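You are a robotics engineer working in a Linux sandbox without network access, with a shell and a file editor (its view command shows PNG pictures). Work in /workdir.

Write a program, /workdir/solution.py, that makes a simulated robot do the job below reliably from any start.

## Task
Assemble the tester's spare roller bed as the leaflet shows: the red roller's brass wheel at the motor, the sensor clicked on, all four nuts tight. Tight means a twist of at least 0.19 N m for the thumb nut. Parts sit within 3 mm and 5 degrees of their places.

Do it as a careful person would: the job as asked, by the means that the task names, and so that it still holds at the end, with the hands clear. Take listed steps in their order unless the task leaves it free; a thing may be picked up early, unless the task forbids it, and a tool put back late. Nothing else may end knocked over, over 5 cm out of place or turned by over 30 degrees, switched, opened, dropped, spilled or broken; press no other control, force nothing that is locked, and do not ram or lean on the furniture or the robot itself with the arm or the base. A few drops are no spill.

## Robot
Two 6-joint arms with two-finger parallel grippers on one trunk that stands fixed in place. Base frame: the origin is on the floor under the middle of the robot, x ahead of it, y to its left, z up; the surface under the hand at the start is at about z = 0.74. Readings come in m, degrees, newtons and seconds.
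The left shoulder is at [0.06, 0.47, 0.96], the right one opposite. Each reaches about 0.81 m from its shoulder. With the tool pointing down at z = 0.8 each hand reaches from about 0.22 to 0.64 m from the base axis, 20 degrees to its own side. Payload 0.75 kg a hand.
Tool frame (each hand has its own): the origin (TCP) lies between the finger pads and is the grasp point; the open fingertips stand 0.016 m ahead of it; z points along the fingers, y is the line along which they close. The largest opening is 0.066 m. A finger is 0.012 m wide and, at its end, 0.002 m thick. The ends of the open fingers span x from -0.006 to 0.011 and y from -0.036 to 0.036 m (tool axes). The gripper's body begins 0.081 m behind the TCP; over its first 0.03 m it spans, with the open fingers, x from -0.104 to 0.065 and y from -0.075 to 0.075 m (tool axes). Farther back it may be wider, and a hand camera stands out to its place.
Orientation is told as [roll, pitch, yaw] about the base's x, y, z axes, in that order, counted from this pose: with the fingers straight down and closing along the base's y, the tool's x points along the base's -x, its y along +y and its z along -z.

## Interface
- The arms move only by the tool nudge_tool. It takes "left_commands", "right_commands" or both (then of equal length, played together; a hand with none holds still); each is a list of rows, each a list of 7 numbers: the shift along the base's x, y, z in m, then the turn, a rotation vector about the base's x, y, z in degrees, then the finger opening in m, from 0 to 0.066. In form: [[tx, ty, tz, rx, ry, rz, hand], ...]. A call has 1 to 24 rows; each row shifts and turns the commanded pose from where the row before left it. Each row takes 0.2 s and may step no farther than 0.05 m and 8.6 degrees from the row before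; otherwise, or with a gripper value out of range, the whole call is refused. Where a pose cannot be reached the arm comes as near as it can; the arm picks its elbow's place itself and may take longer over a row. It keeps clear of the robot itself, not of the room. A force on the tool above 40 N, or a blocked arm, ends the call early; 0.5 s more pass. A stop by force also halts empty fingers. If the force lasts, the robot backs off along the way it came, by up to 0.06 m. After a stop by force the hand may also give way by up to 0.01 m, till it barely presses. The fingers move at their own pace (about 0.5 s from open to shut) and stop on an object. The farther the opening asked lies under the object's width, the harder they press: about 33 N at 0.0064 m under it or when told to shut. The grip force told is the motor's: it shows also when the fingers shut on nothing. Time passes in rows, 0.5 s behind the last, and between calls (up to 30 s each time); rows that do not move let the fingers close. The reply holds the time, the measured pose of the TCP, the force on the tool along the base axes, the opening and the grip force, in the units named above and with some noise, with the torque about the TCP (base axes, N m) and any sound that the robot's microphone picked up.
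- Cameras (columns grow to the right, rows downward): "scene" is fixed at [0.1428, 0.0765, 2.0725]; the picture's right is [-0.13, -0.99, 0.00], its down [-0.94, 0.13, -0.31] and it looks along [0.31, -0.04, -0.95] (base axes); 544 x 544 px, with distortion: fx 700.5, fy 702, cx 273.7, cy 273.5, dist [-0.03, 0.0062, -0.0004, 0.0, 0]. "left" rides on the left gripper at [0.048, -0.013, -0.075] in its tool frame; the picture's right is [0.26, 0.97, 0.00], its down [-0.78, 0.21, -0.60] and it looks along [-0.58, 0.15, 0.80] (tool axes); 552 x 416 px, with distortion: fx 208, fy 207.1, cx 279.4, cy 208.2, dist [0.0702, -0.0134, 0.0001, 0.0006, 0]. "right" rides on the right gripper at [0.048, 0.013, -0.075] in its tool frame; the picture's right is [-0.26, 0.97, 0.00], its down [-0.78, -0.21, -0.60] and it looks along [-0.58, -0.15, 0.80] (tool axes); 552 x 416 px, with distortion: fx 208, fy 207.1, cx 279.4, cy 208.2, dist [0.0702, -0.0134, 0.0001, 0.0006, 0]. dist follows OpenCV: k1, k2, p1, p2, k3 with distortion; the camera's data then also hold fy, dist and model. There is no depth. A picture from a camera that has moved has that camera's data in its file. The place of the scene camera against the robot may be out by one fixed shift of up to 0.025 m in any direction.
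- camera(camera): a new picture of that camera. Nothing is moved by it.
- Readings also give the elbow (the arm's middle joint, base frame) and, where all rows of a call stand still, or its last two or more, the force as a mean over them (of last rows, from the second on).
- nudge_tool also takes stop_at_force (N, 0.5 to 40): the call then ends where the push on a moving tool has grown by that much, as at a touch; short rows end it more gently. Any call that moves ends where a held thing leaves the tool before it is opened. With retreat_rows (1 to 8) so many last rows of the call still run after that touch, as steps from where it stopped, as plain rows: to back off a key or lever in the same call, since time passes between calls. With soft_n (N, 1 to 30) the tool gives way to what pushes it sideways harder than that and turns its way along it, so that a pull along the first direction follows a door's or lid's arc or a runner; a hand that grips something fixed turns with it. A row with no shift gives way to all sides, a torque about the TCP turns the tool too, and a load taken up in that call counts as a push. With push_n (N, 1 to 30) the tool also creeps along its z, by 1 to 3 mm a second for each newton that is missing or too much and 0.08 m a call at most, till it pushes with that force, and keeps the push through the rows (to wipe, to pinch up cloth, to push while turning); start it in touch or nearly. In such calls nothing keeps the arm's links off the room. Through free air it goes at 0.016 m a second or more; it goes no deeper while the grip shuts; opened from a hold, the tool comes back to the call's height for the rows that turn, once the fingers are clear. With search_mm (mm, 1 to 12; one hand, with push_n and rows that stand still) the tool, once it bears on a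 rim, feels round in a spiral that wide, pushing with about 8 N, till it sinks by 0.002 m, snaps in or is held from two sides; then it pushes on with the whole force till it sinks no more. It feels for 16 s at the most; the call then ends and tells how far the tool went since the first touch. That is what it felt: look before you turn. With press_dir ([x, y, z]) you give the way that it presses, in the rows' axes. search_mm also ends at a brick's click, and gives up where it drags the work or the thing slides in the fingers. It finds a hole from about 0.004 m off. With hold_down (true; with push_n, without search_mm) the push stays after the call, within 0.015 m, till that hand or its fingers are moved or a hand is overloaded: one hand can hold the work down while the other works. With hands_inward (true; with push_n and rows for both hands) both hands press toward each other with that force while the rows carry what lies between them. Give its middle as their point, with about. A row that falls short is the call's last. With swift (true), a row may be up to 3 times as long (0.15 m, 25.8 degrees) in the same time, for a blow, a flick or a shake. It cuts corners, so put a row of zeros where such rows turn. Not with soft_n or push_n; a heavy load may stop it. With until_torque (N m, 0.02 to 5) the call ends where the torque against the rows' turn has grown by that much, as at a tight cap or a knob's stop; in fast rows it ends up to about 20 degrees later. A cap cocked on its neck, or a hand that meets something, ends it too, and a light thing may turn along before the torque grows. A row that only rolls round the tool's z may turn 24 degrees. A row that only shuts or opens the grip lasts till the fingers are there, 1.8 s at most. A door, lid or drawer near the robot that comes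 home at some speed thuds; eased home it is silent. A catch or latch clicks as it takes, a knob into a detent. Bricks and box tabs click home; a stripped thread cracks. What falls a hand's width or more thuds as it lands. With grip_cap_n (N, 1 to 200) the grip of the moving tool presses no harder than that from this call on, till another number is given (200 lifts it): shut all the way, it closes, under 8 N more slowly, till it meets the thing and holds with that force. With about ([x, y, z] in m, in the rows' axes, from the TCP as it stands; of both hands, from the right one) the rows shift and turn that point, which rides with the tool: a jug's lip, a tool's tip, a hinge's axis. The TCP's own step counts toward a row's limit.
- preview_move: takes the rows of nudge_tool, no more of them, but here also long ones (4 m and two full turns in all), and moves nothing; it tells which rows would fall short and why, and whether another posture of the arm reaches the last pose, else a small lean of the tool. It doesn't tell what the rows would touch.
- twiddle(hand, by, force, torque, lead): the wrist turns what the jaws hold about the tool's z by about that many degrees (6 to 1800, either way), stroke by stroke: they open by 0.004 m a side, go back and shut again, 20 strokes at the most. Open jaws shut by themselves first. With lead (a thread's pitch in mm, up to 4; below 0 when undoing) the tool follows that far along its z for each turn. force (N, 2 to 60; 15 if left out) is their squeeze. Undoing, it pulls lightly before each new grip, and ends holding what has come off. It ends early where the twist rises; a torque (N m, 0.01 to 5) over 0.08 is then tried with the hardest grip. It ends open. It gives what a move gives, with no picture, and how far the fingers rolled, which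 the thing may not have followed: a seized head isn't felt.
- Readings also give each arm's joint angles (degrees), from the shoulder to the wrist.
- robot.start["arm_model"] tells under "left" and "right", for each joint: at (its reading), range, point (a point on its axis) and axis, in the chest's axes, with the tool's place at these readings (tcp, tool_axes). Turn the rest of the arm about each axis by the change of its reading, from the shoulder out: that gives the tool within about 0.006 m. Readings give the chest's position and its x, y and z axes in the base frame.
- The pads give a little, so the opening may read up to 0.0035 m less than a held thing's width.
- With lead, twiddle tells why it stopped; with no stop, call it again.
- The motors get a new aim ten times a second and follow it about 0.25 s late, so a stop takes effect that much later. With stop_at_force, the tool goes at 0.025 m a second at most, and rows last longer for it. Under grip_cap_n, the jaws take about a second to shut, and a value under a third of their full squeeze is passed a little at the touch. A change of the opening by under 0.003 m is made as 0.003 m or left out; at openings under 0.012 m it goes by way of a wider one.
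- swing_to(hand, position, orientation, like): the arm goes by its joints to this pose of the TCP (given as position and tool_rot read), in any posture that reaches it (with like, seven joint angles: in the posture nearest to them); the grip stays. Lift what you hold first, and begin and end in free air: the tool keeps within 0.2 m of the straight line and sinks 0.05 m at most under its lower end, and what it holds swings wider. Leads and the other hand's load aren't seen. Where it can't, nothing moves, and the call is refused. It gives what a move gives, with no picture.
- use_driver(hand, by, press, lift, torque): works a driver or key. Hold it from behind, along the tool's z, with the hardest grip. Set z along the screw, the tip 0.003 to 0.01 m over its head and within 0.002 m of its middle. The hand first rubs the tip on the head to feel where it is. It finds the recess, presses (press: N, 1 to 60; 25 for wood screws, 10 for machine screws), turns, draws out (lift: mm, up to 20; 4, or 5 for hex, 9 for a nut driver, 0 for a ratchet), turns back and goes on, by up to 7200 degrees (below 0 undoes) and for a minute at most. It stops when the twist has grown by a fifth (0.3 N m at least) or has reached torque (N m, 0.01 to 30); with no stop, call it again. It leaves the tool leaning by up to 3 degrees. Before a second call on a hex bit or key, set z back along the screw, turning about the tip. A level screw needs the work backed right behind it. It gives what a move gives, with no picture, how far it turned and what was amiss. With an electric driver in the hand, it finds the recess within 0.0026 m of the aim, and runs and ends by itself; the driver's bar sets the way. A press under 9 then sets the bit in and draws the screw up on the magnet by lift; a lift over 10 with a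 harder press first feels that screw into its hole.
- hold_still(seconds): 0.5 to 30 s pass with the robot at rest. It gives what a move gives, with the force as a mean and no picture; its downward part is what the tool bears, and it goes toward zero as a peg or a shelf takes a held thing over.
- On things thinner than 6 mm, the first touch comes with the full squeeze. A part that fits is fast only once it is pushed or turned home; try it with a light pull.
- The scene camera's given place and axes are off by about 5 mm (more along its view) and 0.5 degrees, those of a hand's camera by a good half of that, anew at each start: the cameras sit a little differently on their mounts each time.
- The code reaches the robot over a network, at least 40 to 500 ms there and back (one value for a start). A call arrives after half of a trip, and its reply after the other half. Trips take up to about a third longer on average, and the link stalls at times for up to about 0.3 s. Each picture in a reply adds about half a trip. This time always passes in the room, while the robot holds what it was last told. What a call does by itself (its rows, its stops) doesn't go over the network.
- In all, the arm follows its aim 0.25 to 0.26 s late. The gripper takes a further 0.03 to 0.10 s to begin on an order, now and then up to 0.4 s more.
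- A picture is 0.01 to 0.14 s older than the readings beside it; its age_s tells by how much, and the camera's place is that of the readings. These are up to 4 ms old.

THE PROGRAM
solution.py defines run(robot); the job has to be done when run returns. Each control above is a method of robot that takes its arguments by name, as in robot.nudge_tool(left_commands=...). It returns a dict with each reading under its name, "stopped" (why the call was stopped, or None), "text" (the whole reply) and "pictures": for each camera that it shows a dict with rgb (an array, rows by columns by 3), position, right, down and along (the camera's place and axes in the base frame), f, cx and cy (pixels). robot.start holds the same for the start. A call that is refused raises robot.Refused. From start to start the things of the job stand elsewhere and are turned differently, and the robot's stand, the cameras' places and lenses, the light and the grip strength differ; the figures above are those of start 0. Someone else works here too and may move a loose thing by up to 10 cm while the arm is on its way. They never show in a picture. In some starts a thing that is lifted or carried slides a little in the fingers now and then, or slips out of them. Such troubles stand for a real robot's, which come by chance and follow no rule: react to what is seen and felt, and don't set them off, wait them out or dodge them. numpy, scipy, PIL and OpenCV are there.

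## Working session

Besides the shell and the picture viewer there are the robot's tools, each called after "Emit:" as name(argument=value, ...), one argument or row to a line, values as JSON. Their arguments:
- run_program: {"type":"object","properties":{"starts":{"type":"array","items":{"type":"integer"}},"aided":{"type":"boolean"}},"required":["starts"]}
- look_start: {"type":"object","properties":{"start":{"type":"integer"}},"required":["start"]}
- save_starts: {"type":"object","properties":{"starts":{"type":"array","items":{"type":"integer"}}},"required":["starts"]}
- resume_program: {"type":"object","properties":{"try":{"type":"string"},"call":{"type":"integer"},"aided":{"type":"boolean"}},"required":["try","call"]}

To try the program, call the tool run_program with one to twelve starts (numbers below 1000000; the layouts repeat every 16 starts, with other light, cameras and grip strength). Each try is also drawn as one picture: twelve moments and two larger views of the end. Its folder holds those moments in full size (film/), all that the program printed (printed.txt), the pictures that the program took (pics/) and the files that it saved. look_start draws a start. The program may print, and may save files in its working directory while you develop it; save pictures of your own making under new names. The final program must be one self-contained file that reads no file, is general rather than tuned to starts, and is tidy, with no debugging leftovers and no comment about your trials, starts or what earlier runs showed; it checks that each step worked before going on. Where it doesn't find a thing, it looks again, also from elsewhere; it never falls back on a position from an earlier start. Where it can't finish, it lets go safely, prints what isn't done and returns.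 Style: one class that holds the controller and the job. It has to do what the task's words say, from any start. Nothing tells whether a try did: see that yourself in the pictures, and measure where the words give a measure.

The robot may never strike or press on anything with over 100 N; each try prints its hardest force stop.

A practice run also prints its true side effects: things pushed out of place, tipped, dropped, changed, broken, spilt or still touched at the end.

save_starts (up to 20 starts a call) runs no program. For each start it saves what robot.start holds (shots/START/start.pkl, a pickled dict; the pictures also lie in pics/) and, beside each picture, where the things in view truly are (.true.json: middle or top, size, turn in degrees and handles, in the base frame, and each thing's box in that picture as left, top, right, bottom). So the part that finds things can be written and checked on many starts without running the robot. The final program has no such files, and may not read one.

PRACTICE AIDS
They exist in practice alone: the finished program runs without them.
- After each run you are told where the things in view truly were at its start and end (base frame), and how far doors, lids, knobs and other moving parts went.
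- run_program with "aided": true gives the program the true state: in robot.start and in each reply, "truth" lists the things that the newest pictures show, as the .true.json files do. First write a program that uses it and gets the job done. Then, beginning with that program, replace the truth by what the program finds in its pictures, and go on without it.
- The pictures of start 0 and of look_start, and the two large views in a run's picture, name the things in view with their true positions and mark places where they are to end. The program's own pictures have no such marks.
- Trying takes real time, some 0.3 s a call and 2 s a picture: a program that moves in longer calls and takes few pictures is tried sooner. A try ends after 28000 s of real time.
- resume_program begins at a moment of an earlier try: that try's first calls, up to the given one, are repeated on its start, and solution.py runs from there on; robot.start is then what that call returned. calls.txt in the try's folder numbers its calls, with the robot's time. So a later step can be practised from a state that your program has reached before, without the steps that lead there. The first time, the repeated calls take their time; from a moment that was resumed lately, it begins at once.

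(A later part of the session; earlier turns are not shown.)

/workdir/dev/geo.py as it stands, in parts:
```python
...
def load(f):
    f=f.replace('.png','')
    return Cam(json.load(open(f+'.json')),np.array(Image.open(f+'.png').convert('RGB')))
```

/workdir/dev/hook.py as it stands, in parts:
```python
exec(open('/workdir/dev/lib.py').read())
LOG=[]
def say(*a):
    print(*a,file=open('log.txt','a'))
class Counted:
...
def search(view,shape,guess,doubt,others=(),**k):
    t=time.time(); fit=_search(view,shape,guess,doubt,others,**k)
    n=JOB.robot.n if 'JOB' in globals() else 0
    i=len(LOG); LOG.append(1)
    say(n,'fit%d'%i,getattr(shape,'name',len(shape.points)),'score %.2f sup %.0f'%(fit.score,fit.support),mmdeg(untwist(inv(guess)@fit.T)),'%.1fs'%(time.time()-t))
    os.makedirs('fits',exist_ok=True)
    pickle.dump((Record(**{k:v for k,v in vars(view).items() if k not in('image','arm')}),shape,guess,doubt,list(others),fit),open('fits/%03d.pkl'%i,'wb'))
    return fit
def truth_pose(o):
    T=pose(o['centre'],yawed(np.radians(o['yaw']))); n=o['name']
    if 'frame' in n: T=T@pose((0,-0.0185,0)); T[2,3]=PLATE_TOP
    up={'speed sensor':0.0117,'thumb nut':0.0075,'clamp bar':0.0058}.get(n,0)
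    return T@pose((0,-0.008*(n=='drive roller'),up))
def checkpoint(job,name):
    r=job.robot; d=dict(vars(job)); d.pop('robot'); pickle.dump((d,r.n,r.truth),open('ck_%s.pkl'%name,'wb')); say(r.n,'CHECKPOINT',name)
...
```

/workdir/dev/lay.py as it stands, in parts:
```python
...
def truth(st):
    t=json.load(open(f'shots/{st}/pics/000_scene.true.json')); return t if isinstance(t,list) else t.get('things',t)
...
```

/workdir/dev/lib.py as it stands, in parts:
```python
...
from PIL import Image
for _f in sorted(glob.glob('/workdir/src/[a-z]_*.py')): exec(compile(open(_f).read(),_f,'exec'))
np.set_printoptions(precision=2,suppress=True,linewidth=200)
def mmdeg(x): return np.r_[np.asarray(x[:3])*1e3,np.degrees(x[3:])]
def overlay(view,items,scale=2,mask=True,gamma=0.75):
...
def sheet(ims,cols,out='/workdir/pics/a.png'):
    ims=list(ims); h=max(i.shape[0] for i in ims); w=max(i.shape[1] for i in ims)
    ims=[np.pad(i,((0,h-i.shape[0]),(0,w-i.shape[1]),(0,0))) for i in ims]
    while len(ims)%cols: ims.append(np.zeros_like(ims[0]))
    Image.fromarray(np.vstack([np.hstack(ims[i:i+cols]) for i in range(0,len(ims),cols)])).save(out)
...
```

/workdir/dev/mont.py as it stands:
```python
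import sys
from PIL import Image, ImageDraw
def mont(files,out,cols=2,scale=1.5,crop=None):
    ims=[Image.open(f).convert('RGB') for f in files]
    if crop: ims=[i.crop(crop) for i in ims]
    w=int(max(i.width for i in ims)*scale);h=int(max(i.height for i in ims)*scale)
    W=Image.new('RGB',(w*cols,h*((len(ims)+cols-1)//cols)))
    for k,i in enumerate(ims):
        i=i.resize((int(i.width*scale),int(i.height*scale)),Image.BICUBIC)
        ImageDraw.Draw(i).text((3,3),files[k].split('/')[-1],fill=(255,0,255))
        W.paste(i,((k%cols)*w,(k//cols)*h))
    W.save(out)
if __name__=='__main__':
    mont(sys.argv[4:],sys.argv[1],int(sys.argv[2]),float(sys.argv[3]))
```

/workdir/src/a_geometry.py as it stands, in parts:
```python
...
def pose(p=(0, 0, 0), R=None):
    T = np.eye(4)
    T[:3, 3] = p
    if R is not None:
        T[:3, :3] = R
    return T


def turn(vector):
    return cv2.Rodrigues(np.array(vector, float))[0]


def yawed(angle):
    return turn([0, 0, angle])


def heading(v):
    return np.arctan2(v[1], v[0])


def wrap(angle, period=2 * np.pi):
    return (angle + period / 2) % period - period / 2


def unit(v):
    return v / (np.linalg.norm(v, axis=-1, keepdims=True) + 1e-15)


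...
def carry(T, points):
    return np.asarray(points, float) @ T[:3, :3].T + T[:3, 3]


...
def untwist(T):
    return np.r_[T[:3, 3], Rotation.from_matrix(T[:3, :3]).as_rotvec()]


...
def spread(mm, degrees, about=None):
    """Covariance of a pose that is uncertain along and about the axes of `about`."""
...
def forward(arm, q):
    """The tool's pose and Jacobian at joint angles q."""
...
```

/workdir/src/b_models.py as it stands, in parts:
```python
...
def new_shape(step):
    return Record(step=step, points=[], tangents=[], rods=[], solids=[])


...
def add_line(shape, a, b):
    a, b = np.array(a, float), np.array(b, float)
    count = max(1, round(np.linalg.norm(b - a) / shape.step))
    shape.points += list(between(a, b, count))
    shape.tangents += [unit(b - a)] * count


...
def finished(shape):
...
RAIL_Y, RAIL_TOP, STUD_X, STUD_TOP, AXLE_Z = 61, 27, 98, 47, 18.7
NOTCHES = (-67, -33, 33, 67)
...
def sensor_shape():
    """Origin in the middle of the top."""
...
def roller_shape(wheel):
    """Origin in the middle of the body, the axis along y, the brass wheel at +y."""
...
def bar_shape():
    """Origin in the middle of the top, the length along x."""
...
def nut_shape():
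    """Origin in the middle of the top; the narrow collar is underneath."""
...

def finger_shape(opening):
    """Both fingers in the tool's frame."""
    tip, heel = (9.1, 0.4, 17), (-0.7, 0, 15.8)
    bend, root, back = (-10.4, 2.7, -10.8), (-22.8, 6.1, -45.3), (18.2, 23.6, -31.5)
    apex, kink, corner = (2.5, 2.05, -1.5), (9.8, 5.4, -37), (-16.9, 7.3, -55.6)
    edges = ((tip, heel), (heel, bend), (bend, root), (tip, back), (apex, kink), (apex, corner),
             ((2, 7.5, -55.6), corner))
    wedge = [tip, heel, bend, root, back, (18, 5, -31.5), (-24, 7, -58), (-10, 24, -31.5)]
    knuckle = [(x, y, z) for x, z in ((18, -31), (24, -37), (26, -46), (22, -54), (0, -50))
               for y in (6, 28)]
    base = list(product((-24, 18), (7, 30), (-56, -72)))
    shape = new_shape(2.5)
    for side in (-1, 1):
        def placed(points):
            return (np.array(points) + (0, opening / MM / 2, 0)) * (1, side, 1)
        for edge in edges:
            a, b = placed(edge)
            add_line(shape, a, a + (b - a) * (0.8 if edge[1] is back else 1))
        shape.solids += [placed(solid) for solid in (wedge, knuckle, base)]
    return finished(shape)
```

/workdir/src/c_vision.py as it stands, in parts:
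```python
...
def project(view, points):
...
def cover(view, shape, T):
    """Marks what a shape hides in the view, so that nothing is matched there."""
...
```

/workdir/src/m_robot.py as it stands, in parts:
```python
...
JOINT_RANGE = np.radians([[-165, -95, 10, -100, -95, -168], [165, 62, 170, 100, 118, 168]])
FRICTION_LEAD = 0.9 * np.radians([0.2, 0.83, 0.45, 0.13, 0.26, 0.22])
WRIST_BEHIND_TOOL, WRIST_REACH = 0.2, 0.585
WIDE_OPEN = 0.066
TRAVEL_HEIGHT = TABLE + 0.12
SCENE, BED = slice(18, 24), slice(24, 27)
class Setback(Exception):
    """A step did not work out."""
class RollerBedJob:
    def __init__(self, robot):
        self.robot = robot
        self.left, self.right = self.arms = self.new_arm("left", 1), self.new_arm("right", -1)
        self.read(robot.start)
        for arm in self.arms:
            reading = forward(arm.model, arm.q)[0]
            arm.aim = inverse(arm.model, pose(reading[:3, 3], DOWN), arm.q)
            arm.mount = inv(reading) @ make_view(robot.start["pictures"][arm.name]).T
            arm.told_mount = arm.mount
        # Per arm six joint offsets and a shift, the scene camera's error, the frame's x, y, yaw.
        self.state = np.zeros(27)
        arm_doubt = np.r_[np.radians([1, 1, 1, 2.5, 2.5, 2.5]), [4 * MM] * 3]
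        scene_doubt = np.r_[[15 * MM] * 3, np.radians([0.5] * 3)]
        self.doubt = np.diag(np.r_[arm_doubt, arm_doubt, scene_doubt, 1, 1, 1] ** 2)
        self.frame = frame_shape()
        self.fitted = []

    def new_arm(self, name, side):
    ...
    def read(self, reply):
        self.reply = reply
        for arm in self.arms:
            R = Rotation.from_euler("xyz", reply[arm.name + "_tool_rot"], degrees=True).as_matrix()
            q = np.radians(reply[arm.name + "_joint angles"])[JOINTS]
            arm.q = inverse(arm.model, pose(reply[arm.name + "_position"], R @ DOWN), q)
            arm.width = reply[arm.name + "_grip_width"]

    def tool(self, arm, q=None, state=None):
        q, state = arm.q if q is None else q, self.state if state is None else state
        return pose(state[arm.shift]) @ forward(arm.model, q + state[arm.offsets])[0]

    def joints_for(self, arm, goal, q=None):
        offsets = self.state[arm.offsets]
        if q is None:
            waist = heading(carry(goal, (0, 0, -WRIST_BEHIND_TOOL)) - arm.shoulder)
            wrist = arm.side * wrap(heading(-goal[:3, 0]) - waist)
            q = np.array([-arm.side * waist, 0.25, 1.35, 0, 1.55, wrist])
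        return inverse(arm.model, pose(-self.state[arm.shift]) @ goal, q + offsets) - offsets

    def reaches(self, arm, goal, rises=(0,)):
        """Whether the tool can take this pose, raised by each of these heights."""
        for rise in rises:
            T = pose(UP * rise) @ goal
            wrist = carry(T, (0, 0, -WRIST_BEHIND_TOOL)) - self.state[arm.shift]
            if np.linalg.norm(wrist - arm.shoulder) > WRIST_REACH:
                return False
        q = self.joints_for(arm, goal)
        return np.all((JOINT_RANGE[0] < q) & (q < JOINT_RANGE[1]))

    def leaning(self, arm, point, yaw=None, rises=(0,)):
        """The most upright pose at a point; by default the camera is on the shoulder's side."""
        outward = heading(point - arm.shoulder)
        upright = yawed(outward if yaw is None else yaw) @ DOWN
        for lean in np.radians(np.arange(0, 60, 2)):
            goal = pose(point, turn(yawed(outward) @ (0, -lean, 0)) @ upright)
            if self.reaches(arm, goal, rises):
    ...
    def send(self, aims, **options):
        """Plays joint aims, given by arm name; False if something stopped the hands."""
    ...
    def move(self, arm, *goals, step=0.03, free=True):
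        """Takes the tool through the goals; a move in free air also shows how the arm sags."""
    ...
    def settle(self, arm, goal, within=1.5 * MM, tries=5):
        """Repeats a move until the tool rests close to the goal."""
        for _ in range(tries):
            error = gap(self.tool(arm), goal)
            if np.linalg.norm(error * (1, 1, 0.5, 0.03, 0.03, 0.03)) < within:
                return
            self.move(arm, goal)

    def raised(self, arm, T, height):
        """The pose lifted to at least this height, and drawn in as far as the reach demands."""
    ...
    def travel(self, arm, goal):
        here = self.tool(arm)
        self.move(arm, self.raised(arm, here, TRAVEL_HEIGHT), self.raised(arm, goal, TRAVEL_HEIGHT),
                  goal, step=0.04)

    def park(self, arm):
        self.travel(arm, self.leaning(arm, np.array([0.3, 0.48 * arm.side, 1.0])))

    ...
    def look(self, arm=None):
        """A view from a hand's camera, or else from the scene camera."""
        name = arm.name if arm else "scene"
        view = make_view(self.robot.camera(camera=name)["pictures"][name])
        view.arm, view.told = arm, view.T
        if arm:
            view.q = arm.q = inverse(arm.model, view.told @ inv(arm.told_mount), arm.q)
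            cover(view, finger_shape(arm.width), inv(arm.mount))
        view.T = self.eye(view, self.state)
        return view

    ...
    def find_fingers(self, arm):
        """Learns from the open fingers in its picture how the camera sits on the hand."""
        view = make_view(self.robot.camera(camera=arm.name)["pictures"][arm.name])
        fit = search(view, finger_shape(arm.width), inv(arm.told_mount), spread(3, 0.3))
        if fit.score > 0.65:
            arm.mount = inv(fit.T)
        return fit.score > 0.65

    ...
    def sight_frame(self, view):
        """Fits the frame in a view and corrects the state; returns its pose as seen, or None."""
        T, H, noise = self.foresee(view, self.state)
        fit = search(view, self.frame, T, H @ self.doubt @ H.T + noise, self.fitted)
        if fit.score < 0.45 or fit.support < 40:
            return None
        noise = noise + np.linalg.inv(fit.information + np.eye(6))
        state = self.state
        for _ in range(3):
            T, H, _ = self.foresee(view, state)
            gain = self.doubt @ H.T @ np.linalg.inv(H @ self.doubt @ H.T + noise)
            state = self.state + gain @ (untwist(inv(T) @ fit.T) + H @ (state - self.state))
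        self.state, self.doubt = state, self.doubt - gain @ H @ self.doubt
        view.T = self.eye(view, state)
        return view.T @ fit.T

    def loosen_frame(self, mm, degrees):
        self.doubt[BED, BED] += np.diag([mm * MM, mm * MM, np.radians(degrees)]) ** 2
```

```bash
cd /workdir && python3 - <<'E'
import sys; sys.path.insert(0,'dev')
from lay import truth
for st in range(16):
    print(st,[(o['name'][:7],o['centre'][2],o['tilt']) for o in truth(st) if o.get('tilt',0)>0 and 'roller' not in o['name']], [o['tilt'] for o in truth(st) if 'roller' in o['name'] and 'tray' not in o['name'] and 'frame' not in o['name']])
E
python3 dev/mont.py pics/a.png 3 1.2 $(ls runs/006_start2/pics/*.png | tail -18 | head -18 | awk 'NR%2==1')
```

```text
0 [] [7, 7, 7, 7]
1 [] [7, 7, 7, 7]
2 [] [7, 7, 7, 7]
3 [] [7, 7, 7, 7]
4 [('clamp b', 0.756, 12)] [7, 7, 7, 7]
5 [] [7, 7, 7, 7]
6 [] [7, 7, 7, 7]
7 [] [7, 7, 7, 7]
8 [] [7, 7, 7, 7]
9 [('clamp b', 0.755, 14)] [7, 7, 7, 7]
10 [('clamp b', 0.757, 15)] [7, 7, 7, 7]
11 [] [7, 7, 7, 7, 0]
12 [] [7, 7, 7, 7]
13 [('clamp b', 0.748, 90), ('clamp b', 0.757, 9)] [7, 7, 7, 7]
14 [] [7, 7, 7, 7]
15 [('clamp b', 0.748, 90)] [7, 7, 7, 7]
```

View /workdir/pics/a.png

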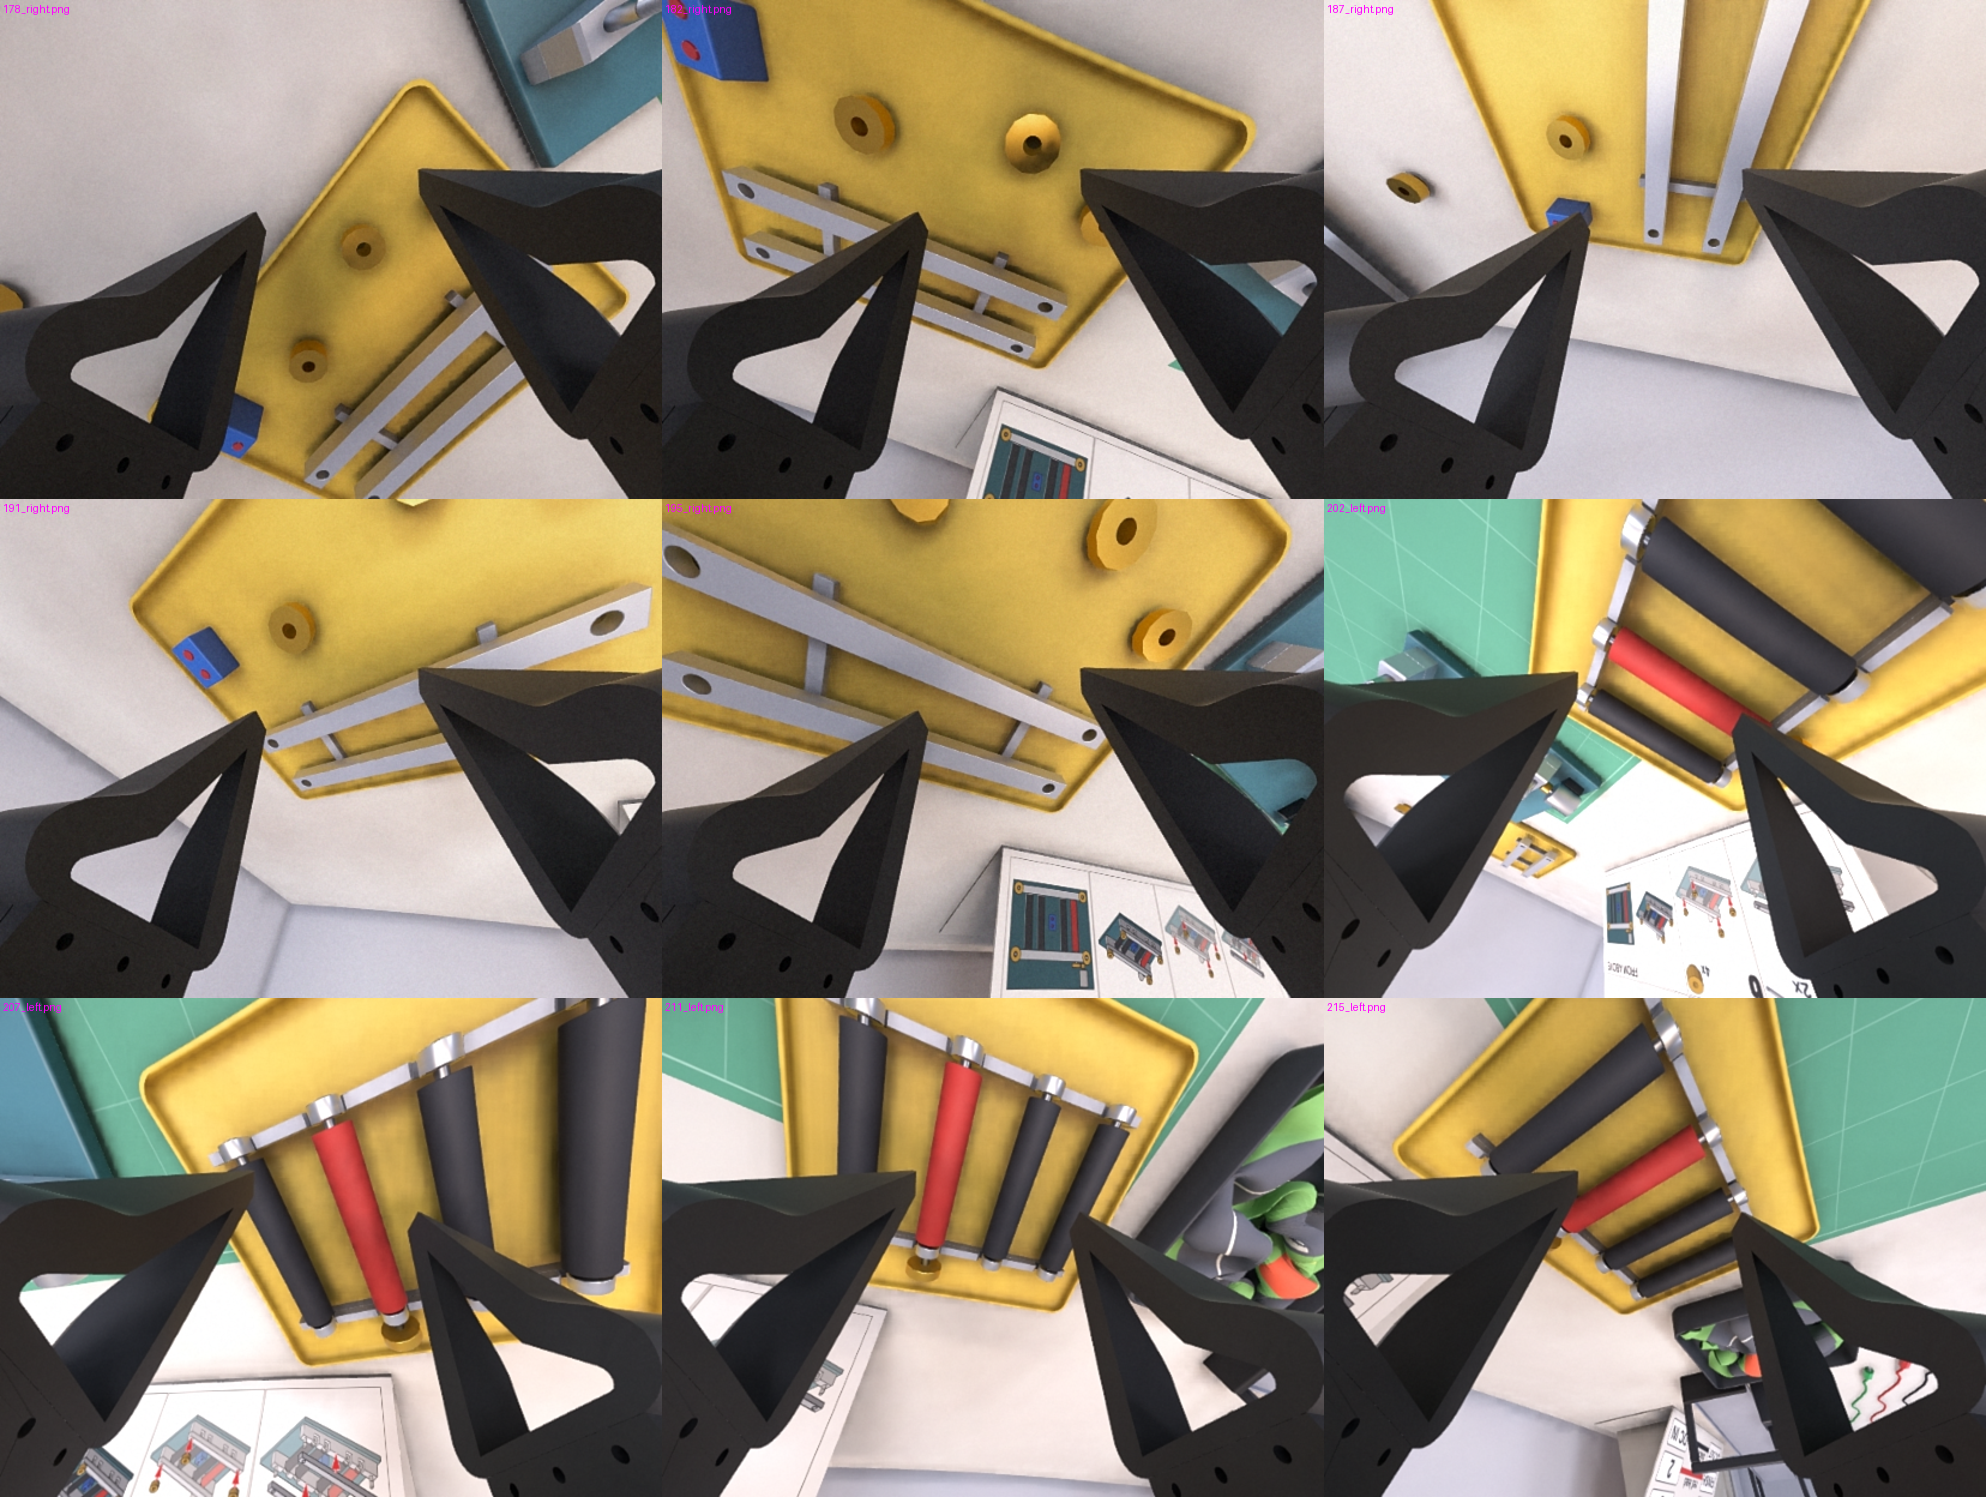

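```bash
cd /workdir && python3 - <<'E'
p='src/b_models.py'; s=open(p).read()
s=s.replace('''def finger_shape(opening):''','''def tray_shape(length, width, height):
    """Origin in the middle of the rim, which has rounded corners."""
    shape = new_shape(5)
    x, y = length / 2, width / 2
    corner = [(x, y - 9), (x - 2.6, y - 2.6), (x - 9, y)]
    half = corner + [(-a, b) for a, b in corner[::-1]]
    outline = half + [(-a, -b) for a, b in half]
    for a, b in zip(outline, outline[1:] + outline[:1]):
        add_line(shape, (*a, 0), (*b, 0))
    shape.solids.append([(*a, z) for a in outline for z in (-height, 4 - height)])
    return finished(shape)


def finger_shape(opening):''')
open(p,'w').write(s)
p='src/m_robot.py'; s=open(p).read()
s=s.replace('''        q = self.joints_for(arm, goal)
        return np.all((JOINT_RANGE[0] < q) & (q < JOINT_RANGE[1]))
''','''        q = self.joints_for(arm, goal)
        body = carry(forward(arm.model, q)[0], GRIPPER_BODY)
        return body[:, 0].min() > TRUNK_FRONT and np.all((JOINT_RANGE[0] < q) & (q < JOINT_RANGE[1]))

    def awkwardness(self, arm, goal, rises):
        if not self.reaches(arm, goal, rises):
            return np.inf
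        return 10 * (1 + goal[2, 2]) + 0.1 * self.joints_for(arm, goal)[5] ** 2
''')
s=s.replace("WRIST_BEHIND_TOOL, WRIST_REACH = 0.2, 0.585\n","""WRIST_BEHIND_TOOL, WRIST_REACH = 0.2, 0.59
GRIPPER_BODY = [(x, y * s, -0.09) for x, y in ((0.065, 0.075), (-0.065, 0.075), (-0.104, 0.04))
                for s in (-1, 1)]
TRUNK_FRONT = 0.133
""")
s=s.replace("        self.fitted = []\n","        self.parts, self.trays, self.fitted = [], [], []\n")
s=s.replace('''            cover(view, finger_shape(arm.width), inv(arm.mount))
''','''            cover(view, finger_shape(arm.width), inv(arm.mount))
''')
s=s.replace("fit = search(view, self.frame, T, H @ self.doubt @ H.T + noise, self.fitted)","""others = [(part.shape, part.seat) for part in self.fitted]
        if view.arm and view.arm.held:
            held = view.arm.held
            others.append((held.shape, inv(T) @ inv(view.arm.mount) @ held.in_hand))
        fit = search(view, self.frame, T, H @ self.doubt @ H.T + noise, others)""")
open(p,'w').write(s)
E
cat > src/d_kinds.py <<'E'
# The kinds of part. A grip is the tool's pose in the part's frame; `alike` lists the turns that
# leave the part looking the same, and `doubt` how well a close look leaves its pose known.

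def grip_at(tips, yaw, pitch=0, roll=0):
    """The grip whose lower fingertip corner is at this height (mm); angles in degrees."""
    pitch, roll, yaw = np.radians([pitch, roll, yaw])
    R = yawed(yaw) @ turn((roll, 0, 0)) @ turn((0, pitch, 0)) @ DOWN
    return pose(UP * (tips + 6 * abs(np.sin(pitch))) * MM, R) @ pose((0, 0, -0.016))


def turns(yaws, rolls=(0,)):
    return [pose(R=yawed(np.radians(yaw)) @ turn((0, np.radians(roll), 0)))
            for yaw in yaws for roll in rolls]


def roller_kind(name, wheel):
    grips = [pose((0, 0.006 * wheel, 0)) @ grip_at(0, yaw, pitch, roll) @ pose((0, 0, 0.008))
             for yaw in (-90, 90) for pitch in range(-24, 25, 6) for roll in (-12, 0, 12)]
    return Record(name=name, shape=roller_shape(wheel), grips=grips, gape=14 * MM,
                  alike=turns((0,) if wheel else (0, 180), range(-24, 25, 4)),
                  tilt=(1.5, 0.01, 5), height=10 * MM)


SENSOR = Record(name="sensor", shape=sensor_shape(), gape=16 * MM, alike=turns((0, 180)),
                grips=[grip_at(-15, yaw) for yaw in (90, -90)], tilt=(1, 1, 8), height=23.3 * MM)
DRIVE_ROLLER, IDLE_ROLLER = roller_kind("red roller", True), roller_kind("idle roller", False)
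BAR = Record(name="clamp bar", shape=bar_shape(), gape=16 * MM, alike=turns((0, 180)),
             grips=[grip_at(-9.5, yaw, pitch) for yaw in (0, 180) for pitch in range(-30, 31, 6)],
             tilt=(6, 1.5, 3), height=11.6 * MM)
NUT = Record(name="thumb nut", shape=nut_shape(), gape=12 * MM, alike=turns(range(0, 360, 15)),
             grips=[grip_at(-11, yaw) for yaw in range(0, 360, 15)], tilt=(1, 1, 0.01),
             height=15 * MM)
CLAMP_TRAY = Record(name="clamp tray", shape=tray_shape(270, 210, 12), height=12 * MM)
ROLLER_TRAY = Record(name="roller tray", shape=tray_shape(220, 210, 17), height=17 * MM)

STUDS = np.array([(x, y, STUD_TOP) for x in (-STUD_X, STUD_X) for y in (-RAIL_Y, RAIL_Y)]) * MM


def width_in(shape, grip):
    return np.ptp(carry(inv(grip), shape.points[np.linalg.norm(shape.points, axis=1) < 0.052])[:, 1])


E
cat > src/n_pull.py <<'E'

    # Pulling the frame within reach

    def study_frame(self, arm):
        """Looks at the frame from three sides, which shows how the arm's readings are off."""
        seen = 0
        for height, swing in ((0.16, 0), (0.12, 0.8), (0.1, -0.8)):
            middle = self.bed()[:3, 3]
            outward = heading(middle - arm.shoulder)
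            point = middle + yawed(outward + swing / 2) @ (-0.07, 0, height)
            self.travel(arm, self.leaning(arm, point, outward + swing))
            seen += self.sight_frame(self.look(arm)) is not None
        self.park(arm)
        if seen < 2:
            raise Setback("the frame isn't where it was seen")

    def obstacles(self, but=None):
        things = [thing for thing in self.trays + self.parts if thing is not but]
        return np.vstack([carry(thing.T, thing.kind.shape.points) for thing in things] + [UP])

    def unhandiness(self, spots):
        """How far (mm) the places on the frame are out of easy reach, for rows of x, y, yaw."""
        def placed(points):
            flat = np.array(points)[:, :2] @ (1, 1j)
            return (spots[:, :2] @ (1, 1j))[:, None] + np.exp(1j * spots[:, 2:]) * flat

        def beyond(arm, points, reach):
            return (abs(placed(points) - arm.shoulder[:2] @ (1, 1j)) - reach).clip(0) / MM

        left, right = (beyond(arm, STUDS, 0.575) for arm in self.arms)
        near = (0.245 - placed(STUDS).real).clip(0) / MM
        bars = beyond(self.right, STUDS * (0, 1, 1), 0.575)
        rollers = beyond(self.left, [(x * MM, 0) for x in NOTCHES], 0.585)
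        middle = beyond(self.right, [(0, 0)], 0.575)
        return (np.c_[near, np.minimum(left, right), middle].sum(1)
                + 0.15 * bars.sum(1) + 0.08 * rollers.sum(1) + 0.02 * right.sum(1))

    def best_spot(self):
        """Where to pull the frame along a clear straight way, and what that gains."""
        here = self.state[BED]
        square = here[2] - wrap(here[2], np.pi / 2)
        spots = np.array(list(product(np.arange(0.3, 0.42, 0.01), np.arange(-0.08, 0.07, 0.005),
                                      square + np.radians([-6, 0, 6]))))
        points = self.obstacles()[:, :2] @ (1, 1j)
        points = points[abs(points - (here[:2] @ (1, 1j) + 0.35) / 2) < 0.32]
        cost = self.unhandiness(spots)
        for t in np.arange(0.125, 1.1, 0.125):
            way = here + t * (spots - here)
            local = (points - (way[:, :2] @ (1, 1j))[:, None]) * np.exp(-1j * way[:, 2:]) - 0.0185j
            outside = np.maximum(abs(local.real) - 0.114, abs(local.imag) - 0.0956)
            cost += 0.3 * (10 - outside.min(1, initial=1) / MM).clip(0)
        return spots[cost.argmin()], self.unhandiness(here[None])[0] - cost.min()

    def take_frame(self):
        """Each hand grips one of the two nearest rail ends; returns the grips."""
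        bed = self.bed()
        teeth = sorted(STUDS * (0.945, 1, 0.32), key=lambda tooth: carry(bed, tooth)[0])[:2]
        teeth = np.array(sorted(teeth, key=lambda tooth: -carry(bed, tooth)[1]))
        width = 0.016 if teeth[0, 1] == teeth[1, 1] else 0.0345
        if teeth[:, 1].min() > 0:
            teeth[:, 0] = teeth[:, 0].clip(-0.05)  # clear of the motor
        across, grips = np.degrees(heading(teeth[0] - teeth[1])), []
        for arm, tooth in zip(self.arms, teeth):
            options = [pose(tooth) @ grip_at(-2, across + 90 * (arm.side - 1), lean)
                       for lean in range(22, 46, 2)]
            grip = next((G for G in options if self.reaches(arm, bed @ G, (0, 0.04))), None)
            if grip is None:
                raise Setback("the frame is out of reach")
            arm.opening = width + 0.011
            self.travel(arm, pose(UP * 0.045) @ bed @ grip)
            goal = self.see_frame(arm) @ grip
            self.settle(arm, pose(UP * 0.025) @ goal)
            self.move(arm, goal, step=0.015)
            self.settle(arm, goal, within=2.5 * MM)
            grips.append(grip)
        for arm in self.arms:
            self.grip(arm, 0)
        if any(abs(arm.width - width) > 3 * MM for arm in self.arms):
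            raise Setback("the frame isn't in the fingers")
        return grips

    def pull_frame(self, spot):
        start, openings = self.state[BED].copy(), None
        grips = self.take_frame()
        held = [inv(self.bed()) @ self.tool(arm) for arm in self.arms]
        widths = [arm.width for arm in self.arms]
        way = unit((spot - start) * (1, 1, 0))
        change = spot + 0.012 * way - start
        shares = np.r_[0, np.linspace(0, 1, int(np.linalg.norm(change[:2]) / 0.025) + 4)]
        aims = {}
        for arm, grip in zip(self.arms, held):
            goals = [pose((x, y, PLATE_TOP), yawed(yaw)) @ grip
                     for x, y, yaw in start + np.outer(shares, change)]
            aims[arm.name] = np.array([self.joints_for(arm, goal) for goal in goals]) + arm.sag
            # The waist is the softest joint: it has to lead for the pull to be straight.
            sideways = np.cross(unit(goals[0][:3, 3] - arm.shoulder), way)[2]
            aims[arm.name][:, 0] -= arm.side * np.radians(5) * sideways
        self.send(aims)
        self.send({arm.name: np.array([arm.q + arm.sag]) for arm in self.arms})
        ends = [carry(self.tool(arm), (0, 0, 0.016)) for arm in self.arms]
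        teeth = [carry(grip, (0, 0, 0.016)) for grip in held]
        yaw = heading(ends[0] - ends[1]) - heading(teeth[0] - teeth[1])
        middle = np.mean(ends, 0) - yawed(yaw) @ np.mean(teeth, 0)
        self.state[BED] = middle[0], middle[1], yaw
        self.loosen_frame(8, 3)
        for arm, width in zip(self.arms, widths):
            self.grip(arm, width + 0.011)
        for arm in self.arms:
            self.park(arm)

    def see_frame(self, arm):
        bed = self.sight_frame(self.look(arm))
        if bed is None:
            raise Setback("the frame isn't where it was seen")
        return bed
E
cat > src/o_handle.py <<'E'

    # Picking up and putting down

    def sight_part(self, view, part, mm, tilt):
        """Fits a part near its known pose, which is updated if the part shows."""
        near = [other for other in self.parts
                if other is not part and np.linalg.norm((other.T - part.T)[:3, 3]) < 0.12]
        others = [(other.kind.shape, inv(part.T) @ other.T) for other in near]
        fit = search(view, part.kind.shape, inv(view.T) @ part.T, spread(mm, tilt), others)
        found = fit.score > 0.45 and fit.support > 10
        if found:
            part.T = view.T @ fit.T
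        return found

    def sight_held(self, view):
        arm, part = view.arm, view.arm.held
        doubt = spread((2, 0.3, 2), (1.5, 3, 1), about=inv(part.in_hand) @ pose((0, 0, 0.01)))
        fit = search(view, part.kind.shape, inv(arm.mount) @ part.in_hand, doubt)
        if fit.score < 0.45:
            raise Setback(f"the {part.kind.name} isn't in the hand")
        part.in_hand = arm.mount @ fit.T

    def crowding(self, goal, opening, obstacles):
        """How much nearer than 6 mm the open fingers would come to something."""
        x, y, z = carry(inv(goal), obstacles).T / MM
        half = opening / MM / 2
        outside = np.max([abs(x - 2) - 10, half - abs(y), abs(y) - half - 9 + 0.43 * z, z - 17], 0)
        return max(0, 6 - outside.min())

    def best_seat(self, arm, seats, grip, rise):
        """Among equal seats on the frame, the handiest for this grip, and its cost."""
        costs = [self.awkwardness(arm, self.bed() @ seat @ grip, (0, rise)) for seat in seats]
        return seats[np.argmin(costs)], min(costs)

    def choose_grip(self, arm, part, seats, rise):
        obstacles, kind, costs = self.obstacles(but=part), part.kind, []
        for grip in kind.grips:
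            cost = self.awkwardness(arm, part.T @ grip, (0, 0.03))
            if cost < np.inf:
                cost += self.crowding(part.T @ grip, width_in(kind.shape, grip) + kind.gape, obstacles)
                cost += self.best_seat(arm, seats, grip, rise)[1]
            costs.append(cost)
        return kind.grips[np.argmin(costs)] if min(costs) < np.inf else None

    def pick(self, arm, part, grip):
        kind = part.kind
        width = width_in(kind.shape, grip)
        arm.opening = WIDE_OPEN
        self.travel(arm, self.raised(arm, part.T @ grip, part.T[2, 3] + 0.075))
        if not self.sight_part(self.look(arm), part, (6, 6, 3), kind.tilt):
            raise Setback(f"the {kind.name} isn't where it was seen")
        arm.opening = width + kind.gape
        self.move(arm, part.T @ grip @ pose((0, 0, -0.03)))
        if not self.sight_part(self.look(arm), part, 1.5, np.minimum(kind.tilt, 2)):
            raise Setback(f"the {kind.name} isn't where it was seen")
        goal = part.T @ grip
        self.move(arm, goal, step=0.015)
        self.settle(arm, goal, within=1.2 * MM)
        self.grip(arm, 0)
        say('width',arm.width,width)
        if abs(arm.width - width) > 3 * MM:
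            raise Setback(f"the {kind.name} wasn't gripped")
        part.in_hand = inv(self.tool(arm)) @ part.T
        part.in_hand[1, 3] = 0
        arm.held = part
        self.move(arm, self.raised(arm, self.tool(arm), goal[2, 3] + 0.04), step=0.015)
        self.sight_held(self.look(arm))

    def aim_at(self, arm, seat):
        """Looks at the held part and the frame; returns the tool's pose that seats the part."""
        view = self.look(arm)
        self.sight_held(view)
        bed = self.sight_frame(view)
        if bed is None:
            raise Setback("the frame isn't where it was seen")
        return bed @ seat @ inv(arm.held.in_hand)
E
sed -i 's/others = \[(part.shape, part.seat) for part in self.fitted\]/others = [(part.kind.shape, part.seat) for part in self.fitted]/; s/others.append((held.shape,/others.append((held.kind.shape,/' src/m_robot.py
python3 - <<'E'
p='/workdir/dev/lib.py'; s=open(p).read()
s=s.replace("for _f in sorted(glob.glob('/workdir/src/[a-z]_*.py')): exec(compile(open(_f).read(),_f,'exec'))","""SOURCE=''.join(open(_f).read() for _f in sorted(glob.glob('/workdir/src/[a-z]_*.py')))
import linecache; linecache.cache['all.py']=(len(SOURCE),None,SOURCE.splitlines(True),'all.py')
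exec(compile(SOURCE,'all.py','exec'))""")
open(p,'w').write(s)
p='/workdir/dev/hook.py'; s=open(p).read()
s=s.replace("    up={'speed sensor'","    up={'clamp tray':0.006,'roller tray':0.0085,'speed sensor'")
s=s[:s.index("def checkpoint")]+'''KINDS={'speed sensor':SENSOR,'drive roller':DRIVE_ROLLER,'idle roller':IDLE_ROLLER,'clamp bar':BAR,'thumb nut':NUT,'clamp tray':CLAMP_TRAY,'roller tray':ROLLER_TRAY}
for _k in KINDS.values(): _k.shape.name=_k.name
class Pk(pickle.Pickler):
    def persistent_id(s,o):
        for n,k in KINDS.items():
            if o is k: return n
class Un(pickle.Unpickler):
    def persistent_load(s,n): return KINDS[n]
def checkpoint(job,name):
    r=job.robot; d=dict(vars(job)); d.pop('robot'); Pk(open('ck_%s.pkl'%name,'wb')).dump((d,r.n,r.truth)); say(r.n,'CHECKPOINT',name)
def restore(cls,robot,path):
    d,n,tr=Un(open(path,'rb')).load(); job=cls.__new__(cls); vars(job).update(d); job.robot=Counted(robot,n); job.robot.truth=tr; return job
def aided_survey(j):
    v=j.look(); tr=j.robot.truth
    F=[truth_pose(o) for o in tr if 'frame' in o['name']][0]
    j.state[BED]=F[0,3],F[1,3],heading(F[:3,0]); j.doubt[BED,BED]=np.diag([0.02,0.02,0.03])**2
    j.sight_frame(v)
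    th=[Record(kind=KINDS[o['name']],T=truth_pose(o)) for o in tr if o['name'] in KINDS]
    j.parts=[t for t in th if 'tray' not in t.kind.name]; j.trays=[t for t in th if 'tray' in t.kind.name]
def tell_truth(j,names=None):
    j.look(); tr=j.robot.truth; F=[truth_pose(o) for o in tr if 'frame' in o['name']][0]
    for o in tr:
        if o['name'] in KINDS and 'tray' not in o['name']:
            p=carry(inv(F),o['centre'])*1e3
            if abs(p[0])<130 and abs(p[1])<100: say('   TRUE',o['name'],p,'yaw %.0f'%wrap(o['yaw']-np.degrees(heading(F[:3,0])),360),'tilt',o['tilt'],{k:v for k,v in o.items() if k not in('name','centre','size','yaw','tilt','box','foot_top_z')})
'''
open(p,'w').write(s)
E
cat > dev/showfits.py <<'E'
exec(open('/workdir/dev/lib.py').read())
run=sys.argv[1]; ims=[]; sc=float(os.environ.get('S',1.2))
for i in sys.argv[2:]:
    v,shape,guess,doubt,others,fit=pickle.load(open('%s/fits/%03d.pkl'%(run,int(i)),'rb'))
    z=int(os.environ.get('Z',0))
    im=overlay(v,([(shape,guess,(0,90,255),others)] if os.environ.get('G') else [])+[(shape,fit.T,(255,0,0),others)],z or 2)
    if z:
        c=project(v,carry(fit.T,(0,0,0))); w=280//z*z; c=np.clip((c*z).astype(int),w,np.array(im.shape[1::-1])-w); im=im[c[1]-w:c[1]+w,c[0]-w:c[0]+w].copy()
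    else: im=cv2.resize(im,None,fx=sc/2,fy=sc/2,interpolation=cv2.INTER_AREA)
    cv2.putText(im,'%s %.2f %.0f'%(i,fit.score,fit.support),(4,16),0,.6,(255,0,255),2); ims.append(im)
sheet(ims,int(os.environ.get('C',3)))
E
cat > solution.py <<'E'
exec(open('/workdir/dev/hook.py').read())
def run(robot):
    global JOB
    r=Counted(robot); JOB=j=RollerBedJob(r)
    for a in j.arms: j.find_fingers(a)
    for a in j.arms: j.park(a)
    aided_survey(j)
    for a in j.arms: j.study_frame(a)
    for _ in range(3):
        spot,gain=j.best_spot(); say('at',j.state[BED]*[1e3,1e3,57.3],j.unhandiness(j.state[None,BED]),'spot',spot*[1e3,1e3,57.3],gain)
        if gain<6: break
        j.pull_frame(spot); j.sight_frame(j.look())
    checkpoint(j,'pulled')
    a=j.right; part=[p for p in j.parts if p.kind is SENSOR][0]
    seats=[pose((0,0,0.0233))@s for s in SENSOR.alike]
    g=j.choose_grip(a,part,seats,0.04); j.pick(a,part,g)
    say('in hand',mmdeg(untwist(g@part.in_hand)))
    seat=j.best_seat(a,seats,g,0.04)[0]
    j.travel(a,pose(UP*0.04)@j.bed()@seat@inv(part.in_hand))
    G=j.aim_at(a,seat); j.move(a,pose(UP*0.013)@G)
    G=j.aim_at(a,seat); j.settle(a,pose(UP*0.012)@G,0.8*MM); say(mmdeg(gap(G,j.tool(a))))
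    checkpoint(j,'over')
    for d in (4,-2,-8,-15,-25,-35,-45):
        j.move(a,pose(UP*d*MM)@G,step=0.006,free=False); say(d,mmdeg(gap(G,j.tool(a))),j.reply['right_force'])
        j.sight_held(j.look(a)); say('in hand',mmdeg(untwist(g@part.in_hand)))
    j.move(a,j.tool(a),free=False); j.grip(a,0.035); j.park(a); tell_truth(j)
E
```

```text
(no output)
```

Emit:
run_program(
  starts=[0],
  aided=true,
)

```text
start 0: the program crashed; ended at 131 s after 69 calls; force stops 1, the hardest at 40 N; side effects: bed sensor is still touched; picture: runs/016_start0/film.png
truly, at the start (base frame, m): roller bed frame middle [0.536, 0.031, 0.77], turned -90.0 degrees; drive roller middle [0.612, 0.284, 0.759], turned -83.0 degrees; idle roller middle [0.593, 0.378, 0.759], turned -83.0 degrees; idle roller middle [0.599, 0.331, 0.759], turned -83.0 degrees; idle roller middle [0.61, 0.235, 0.759], turned -83.0 degrees; clamp bar middle [0.58, -0.235, 0.758], turned -90.0 degrees; clamp bar middle [0.661, -0.219, 0.758], turned 108.0 degrees; speed sensor middle [0.479, -0.35, 0.756], turned -95.0 degrees; thumb nut middle [0.515, -0.133, 0.751], turned 90.0 degrees; thumb nut middle [0.493, -0.185, 0.751], turned 90.0 degrees; thumb nut middle [0.436, -0.257, 0.747], turned -140.0 degrees; thumb nut middle [0.493, -0.289, 0.751], turned 90.0 degrees; clamp tray middle [0.56, -0.235, 0.746], turned -90.0 degrees; roller tray middle [0.602, 0.306, 0.748], turned -83.0 degrees
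truly, at the end (base frame, m): roller bed frame middle [0.326, 0.019, 0.77], turned -90.0 degrees; drive roller middle [0.612, 0.284, 0.759], turned -83.0 degrees; idle roller middle [0.593, 0.378, 0.759], turned -83.0 degrees; idle roller middle [0.599, 0.331, 0.759], turned -83.0 degrees; idle roller middle [0.61, 0.235, 0.759], turned -83.0 degrees; clamp bar middle [0.58, -0.235, 0.758], turned -90.0 degrees; clamp bar middle [0.661, -0.219, 0.758], turned 108.0 degrees; speed sensor middle [0.307, 0.019, 0.766], turned -90.0 degrees; thumb nut middle [0.515, -0.133, 0.751], turned 90.0 degrees; thumb nut middle [0.493, -0.185, 0.751], turned 90.0 degrees; thumb nut middle [0.436, -0.257, 0.747], turned -140.0 degrees; thumb nut middle [0.493, -0.289, 0.751], turned 90.0 degrees; playmat middle [0.536, 0.562, 0.76], its own corners [[0.465, 0.656, 0.745], [0.483, 0.478, 0.746], [0.608, 0.467, 0.778], [0.596, 0.656, 0.745]], 29% lying open; mat tray middle [0.535, 0.565, 0.757], turned -90.0 degrees; clamp tray middle [0.56, -0.235, 0.746], turned -90.0 degrees; roller tray middle [0.602, 0.306, 0.748], turned -83.0 degrees
Traceback (most recent call last):
  File "solution.py", line 24, in run
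    j.move(a,pose(UP*d*MM)@G,step=0.006,free=False); say(d,mmdeg(gap(G,j.tool(a))),j.reply['right_force'])
    ~~~~~~^^^^^^^^^^^^^^^^^^^^^^^^^^^^^^^^^^^^^^^^^
  File "all.py", line 637, in move
    raise Setback("the hand met something")
<run_path>.Setback: the hand met something
```

```bash
cd /workdir && cat runs/016_start0/log.txt | tail -n +10| cut -c1-200
```

```text
at [519.96  33.4  -89.92] [328.33] spot [310.    20.   -90.01] 323.8665975840305
21 fit9 2060 score 0.69 sup 293 [ 1.2   0.24  1.31  0.18 -0.18  0.19] 0.6s
27 fit10 2060 score 0.68 sup 265 [-0.29  1.56  0.68 -0.04 -0.06  0.03] 0.6s
41 fit11 2060 score 0.67 sup 935 [ 1.45  1.76 -3.47  0.16 -0.32  0.22] 0.7s
at [311.32  20.14 270.26] [4.61] spot [310.    10.   270.02] 2.3163634727768216
41 CHECKPOINT pulled
43 fit12 sensor score 0.72 sup 102 [-1.26 -0.05 -1.3   0.33  0.53 -0.11] 0.3s
45 fit13 sensor score 0.74 sup 106 [ 0.39  0.27 -0.37  0.09 -0.72 -0.84] 0.3s
width 0.0191 0.019400000000000004
51 fit14 sensor score 0.67 sup 54 [ 0.2   0.85 -0.75  0.22  0.66 -0.  ] 0.2s
in hand [ 0.21  1.49 -0.93  0.3   0.59 -0.09]
53 fit15 sensor score 0.71 sup 57 [-0.03 -0.24  0.93  0.32  0.19 -0.03] 0.2s
53 fit16 2060 score 0.67 sup 268 [-0.09 -3.26 -0.8  -0.17  0.18  0.06] 0.7s
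55 fit17 sensor score 0.66 sup 53 [-0.09 -0.14  0.26  0.13 -0.08  0.29] 0.2s
55 fit18 2060 score 0.66 sup 211 [-0.37 -0.36 -0.58 -0.08  0.15  0.04] 0.6s
[ 0.51  0.99 13.5   0.18  0.05 -0.06]
60 CHECKPOINT over
4 [ 0.15 -0.16  6.17  0.29 -0.36 -0.21] [5.4, 8.9, 0.4]
62 fit19 sensor score 0.65 sup 53 [ 0.18  0.41 -0.97 -1.03  0.59  0.01] 0.2s
in hand [ 0.26  1.52 -0.71 -0.27  1.3   0.18]
-2 [ 0.68  0.15  1.51  0.38 -0.16 -0.22] [-3.6, -6.9, 1.8]
64 fit20 sensor score 0.68 sup 54 [ 0.05  0.11 -0.29  0.29 -0.17  0.31] 0.2s
in hand [ 0.31  1.63 -1.    0.02  1.13  0.48]
-8 [ 1.08  0.34  1.29  0.4  -0.36 -0.02] [-4.3, -8.5, 7.6]
66 fit21 sensor score 0.65 sup 52 [-0.    0.01  0.02 -0.08 -0.16 -0.02] 0.2s
in hand [ 0.31  1.64 -0.97 -0.06  0.97  0.47]
-15 [ 1.18  0.46  1.    0.29 -0.17 -0.01] [-10.0, -21.1, 15.4]
68 fit22 sensor score 0.66 sup 53 [ 0.01 -0.01 -0.01 -0.11 -0.1  -0.12] 0.2s
in hand [ 0.32  1.63 -0.99 -0.16  0.87  0.35]
69 STOPPED stopped in row 7 (right hand): the force on the tool passed its limit at 40 N (the readings are from after the stop); the commanded pose is now the measured one
```

```bash
cd /workdir && cat > dev/u2.py <<'E'
exec(open('/workdir/dev/hook.py').read())
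j=restore(RollerBedJob,Record(start=None,Refused=None),'runs/016_start0/ck_over.pkl'); a=j.right
T,J=forward(a.model,a.q); K=np.array([43,265,227,10.4,37,10.4]); Ji=np.linalg.inv(J)
Kc=Ji.T@np.diag(K)@Ji; print(Kc[:3,:3]/1e3); print(Kc@np.r_[np.array([-1.18,-.46,-16])*MM,0,0,0],Kc@np.r_[np.array([-1.08,-.34,-9.3])*MM,0,0,0]); print(np.degrees(a.q),np.degrees(a.sag))
E
python3 dev/u2.py; Z=4 python3 dev/showfits.py runs/016_start0 12 13 14 17 19 22; tail -3 runs/016_start0/calls.txt
```

```text
[[ 3.97  7.74 -0.29]
 [ 7.74 15.95 -0.59]
 [-0.29 -0.59  0.87]]
[ -3.58  -7.02 -13.27   2.53  -1.34   0.04] [-4.21 -8.29 -7.56  2.34 -1.22  0.04]
[63.86 51.89 59.51 -1.26 69.54 60.07] [-0.02 -0.81  0.52  0.21 -1.3   0.23]
67 129.1 s nudge_tool
68 129.2 s camera
69 131.3 s nudge_tool
```

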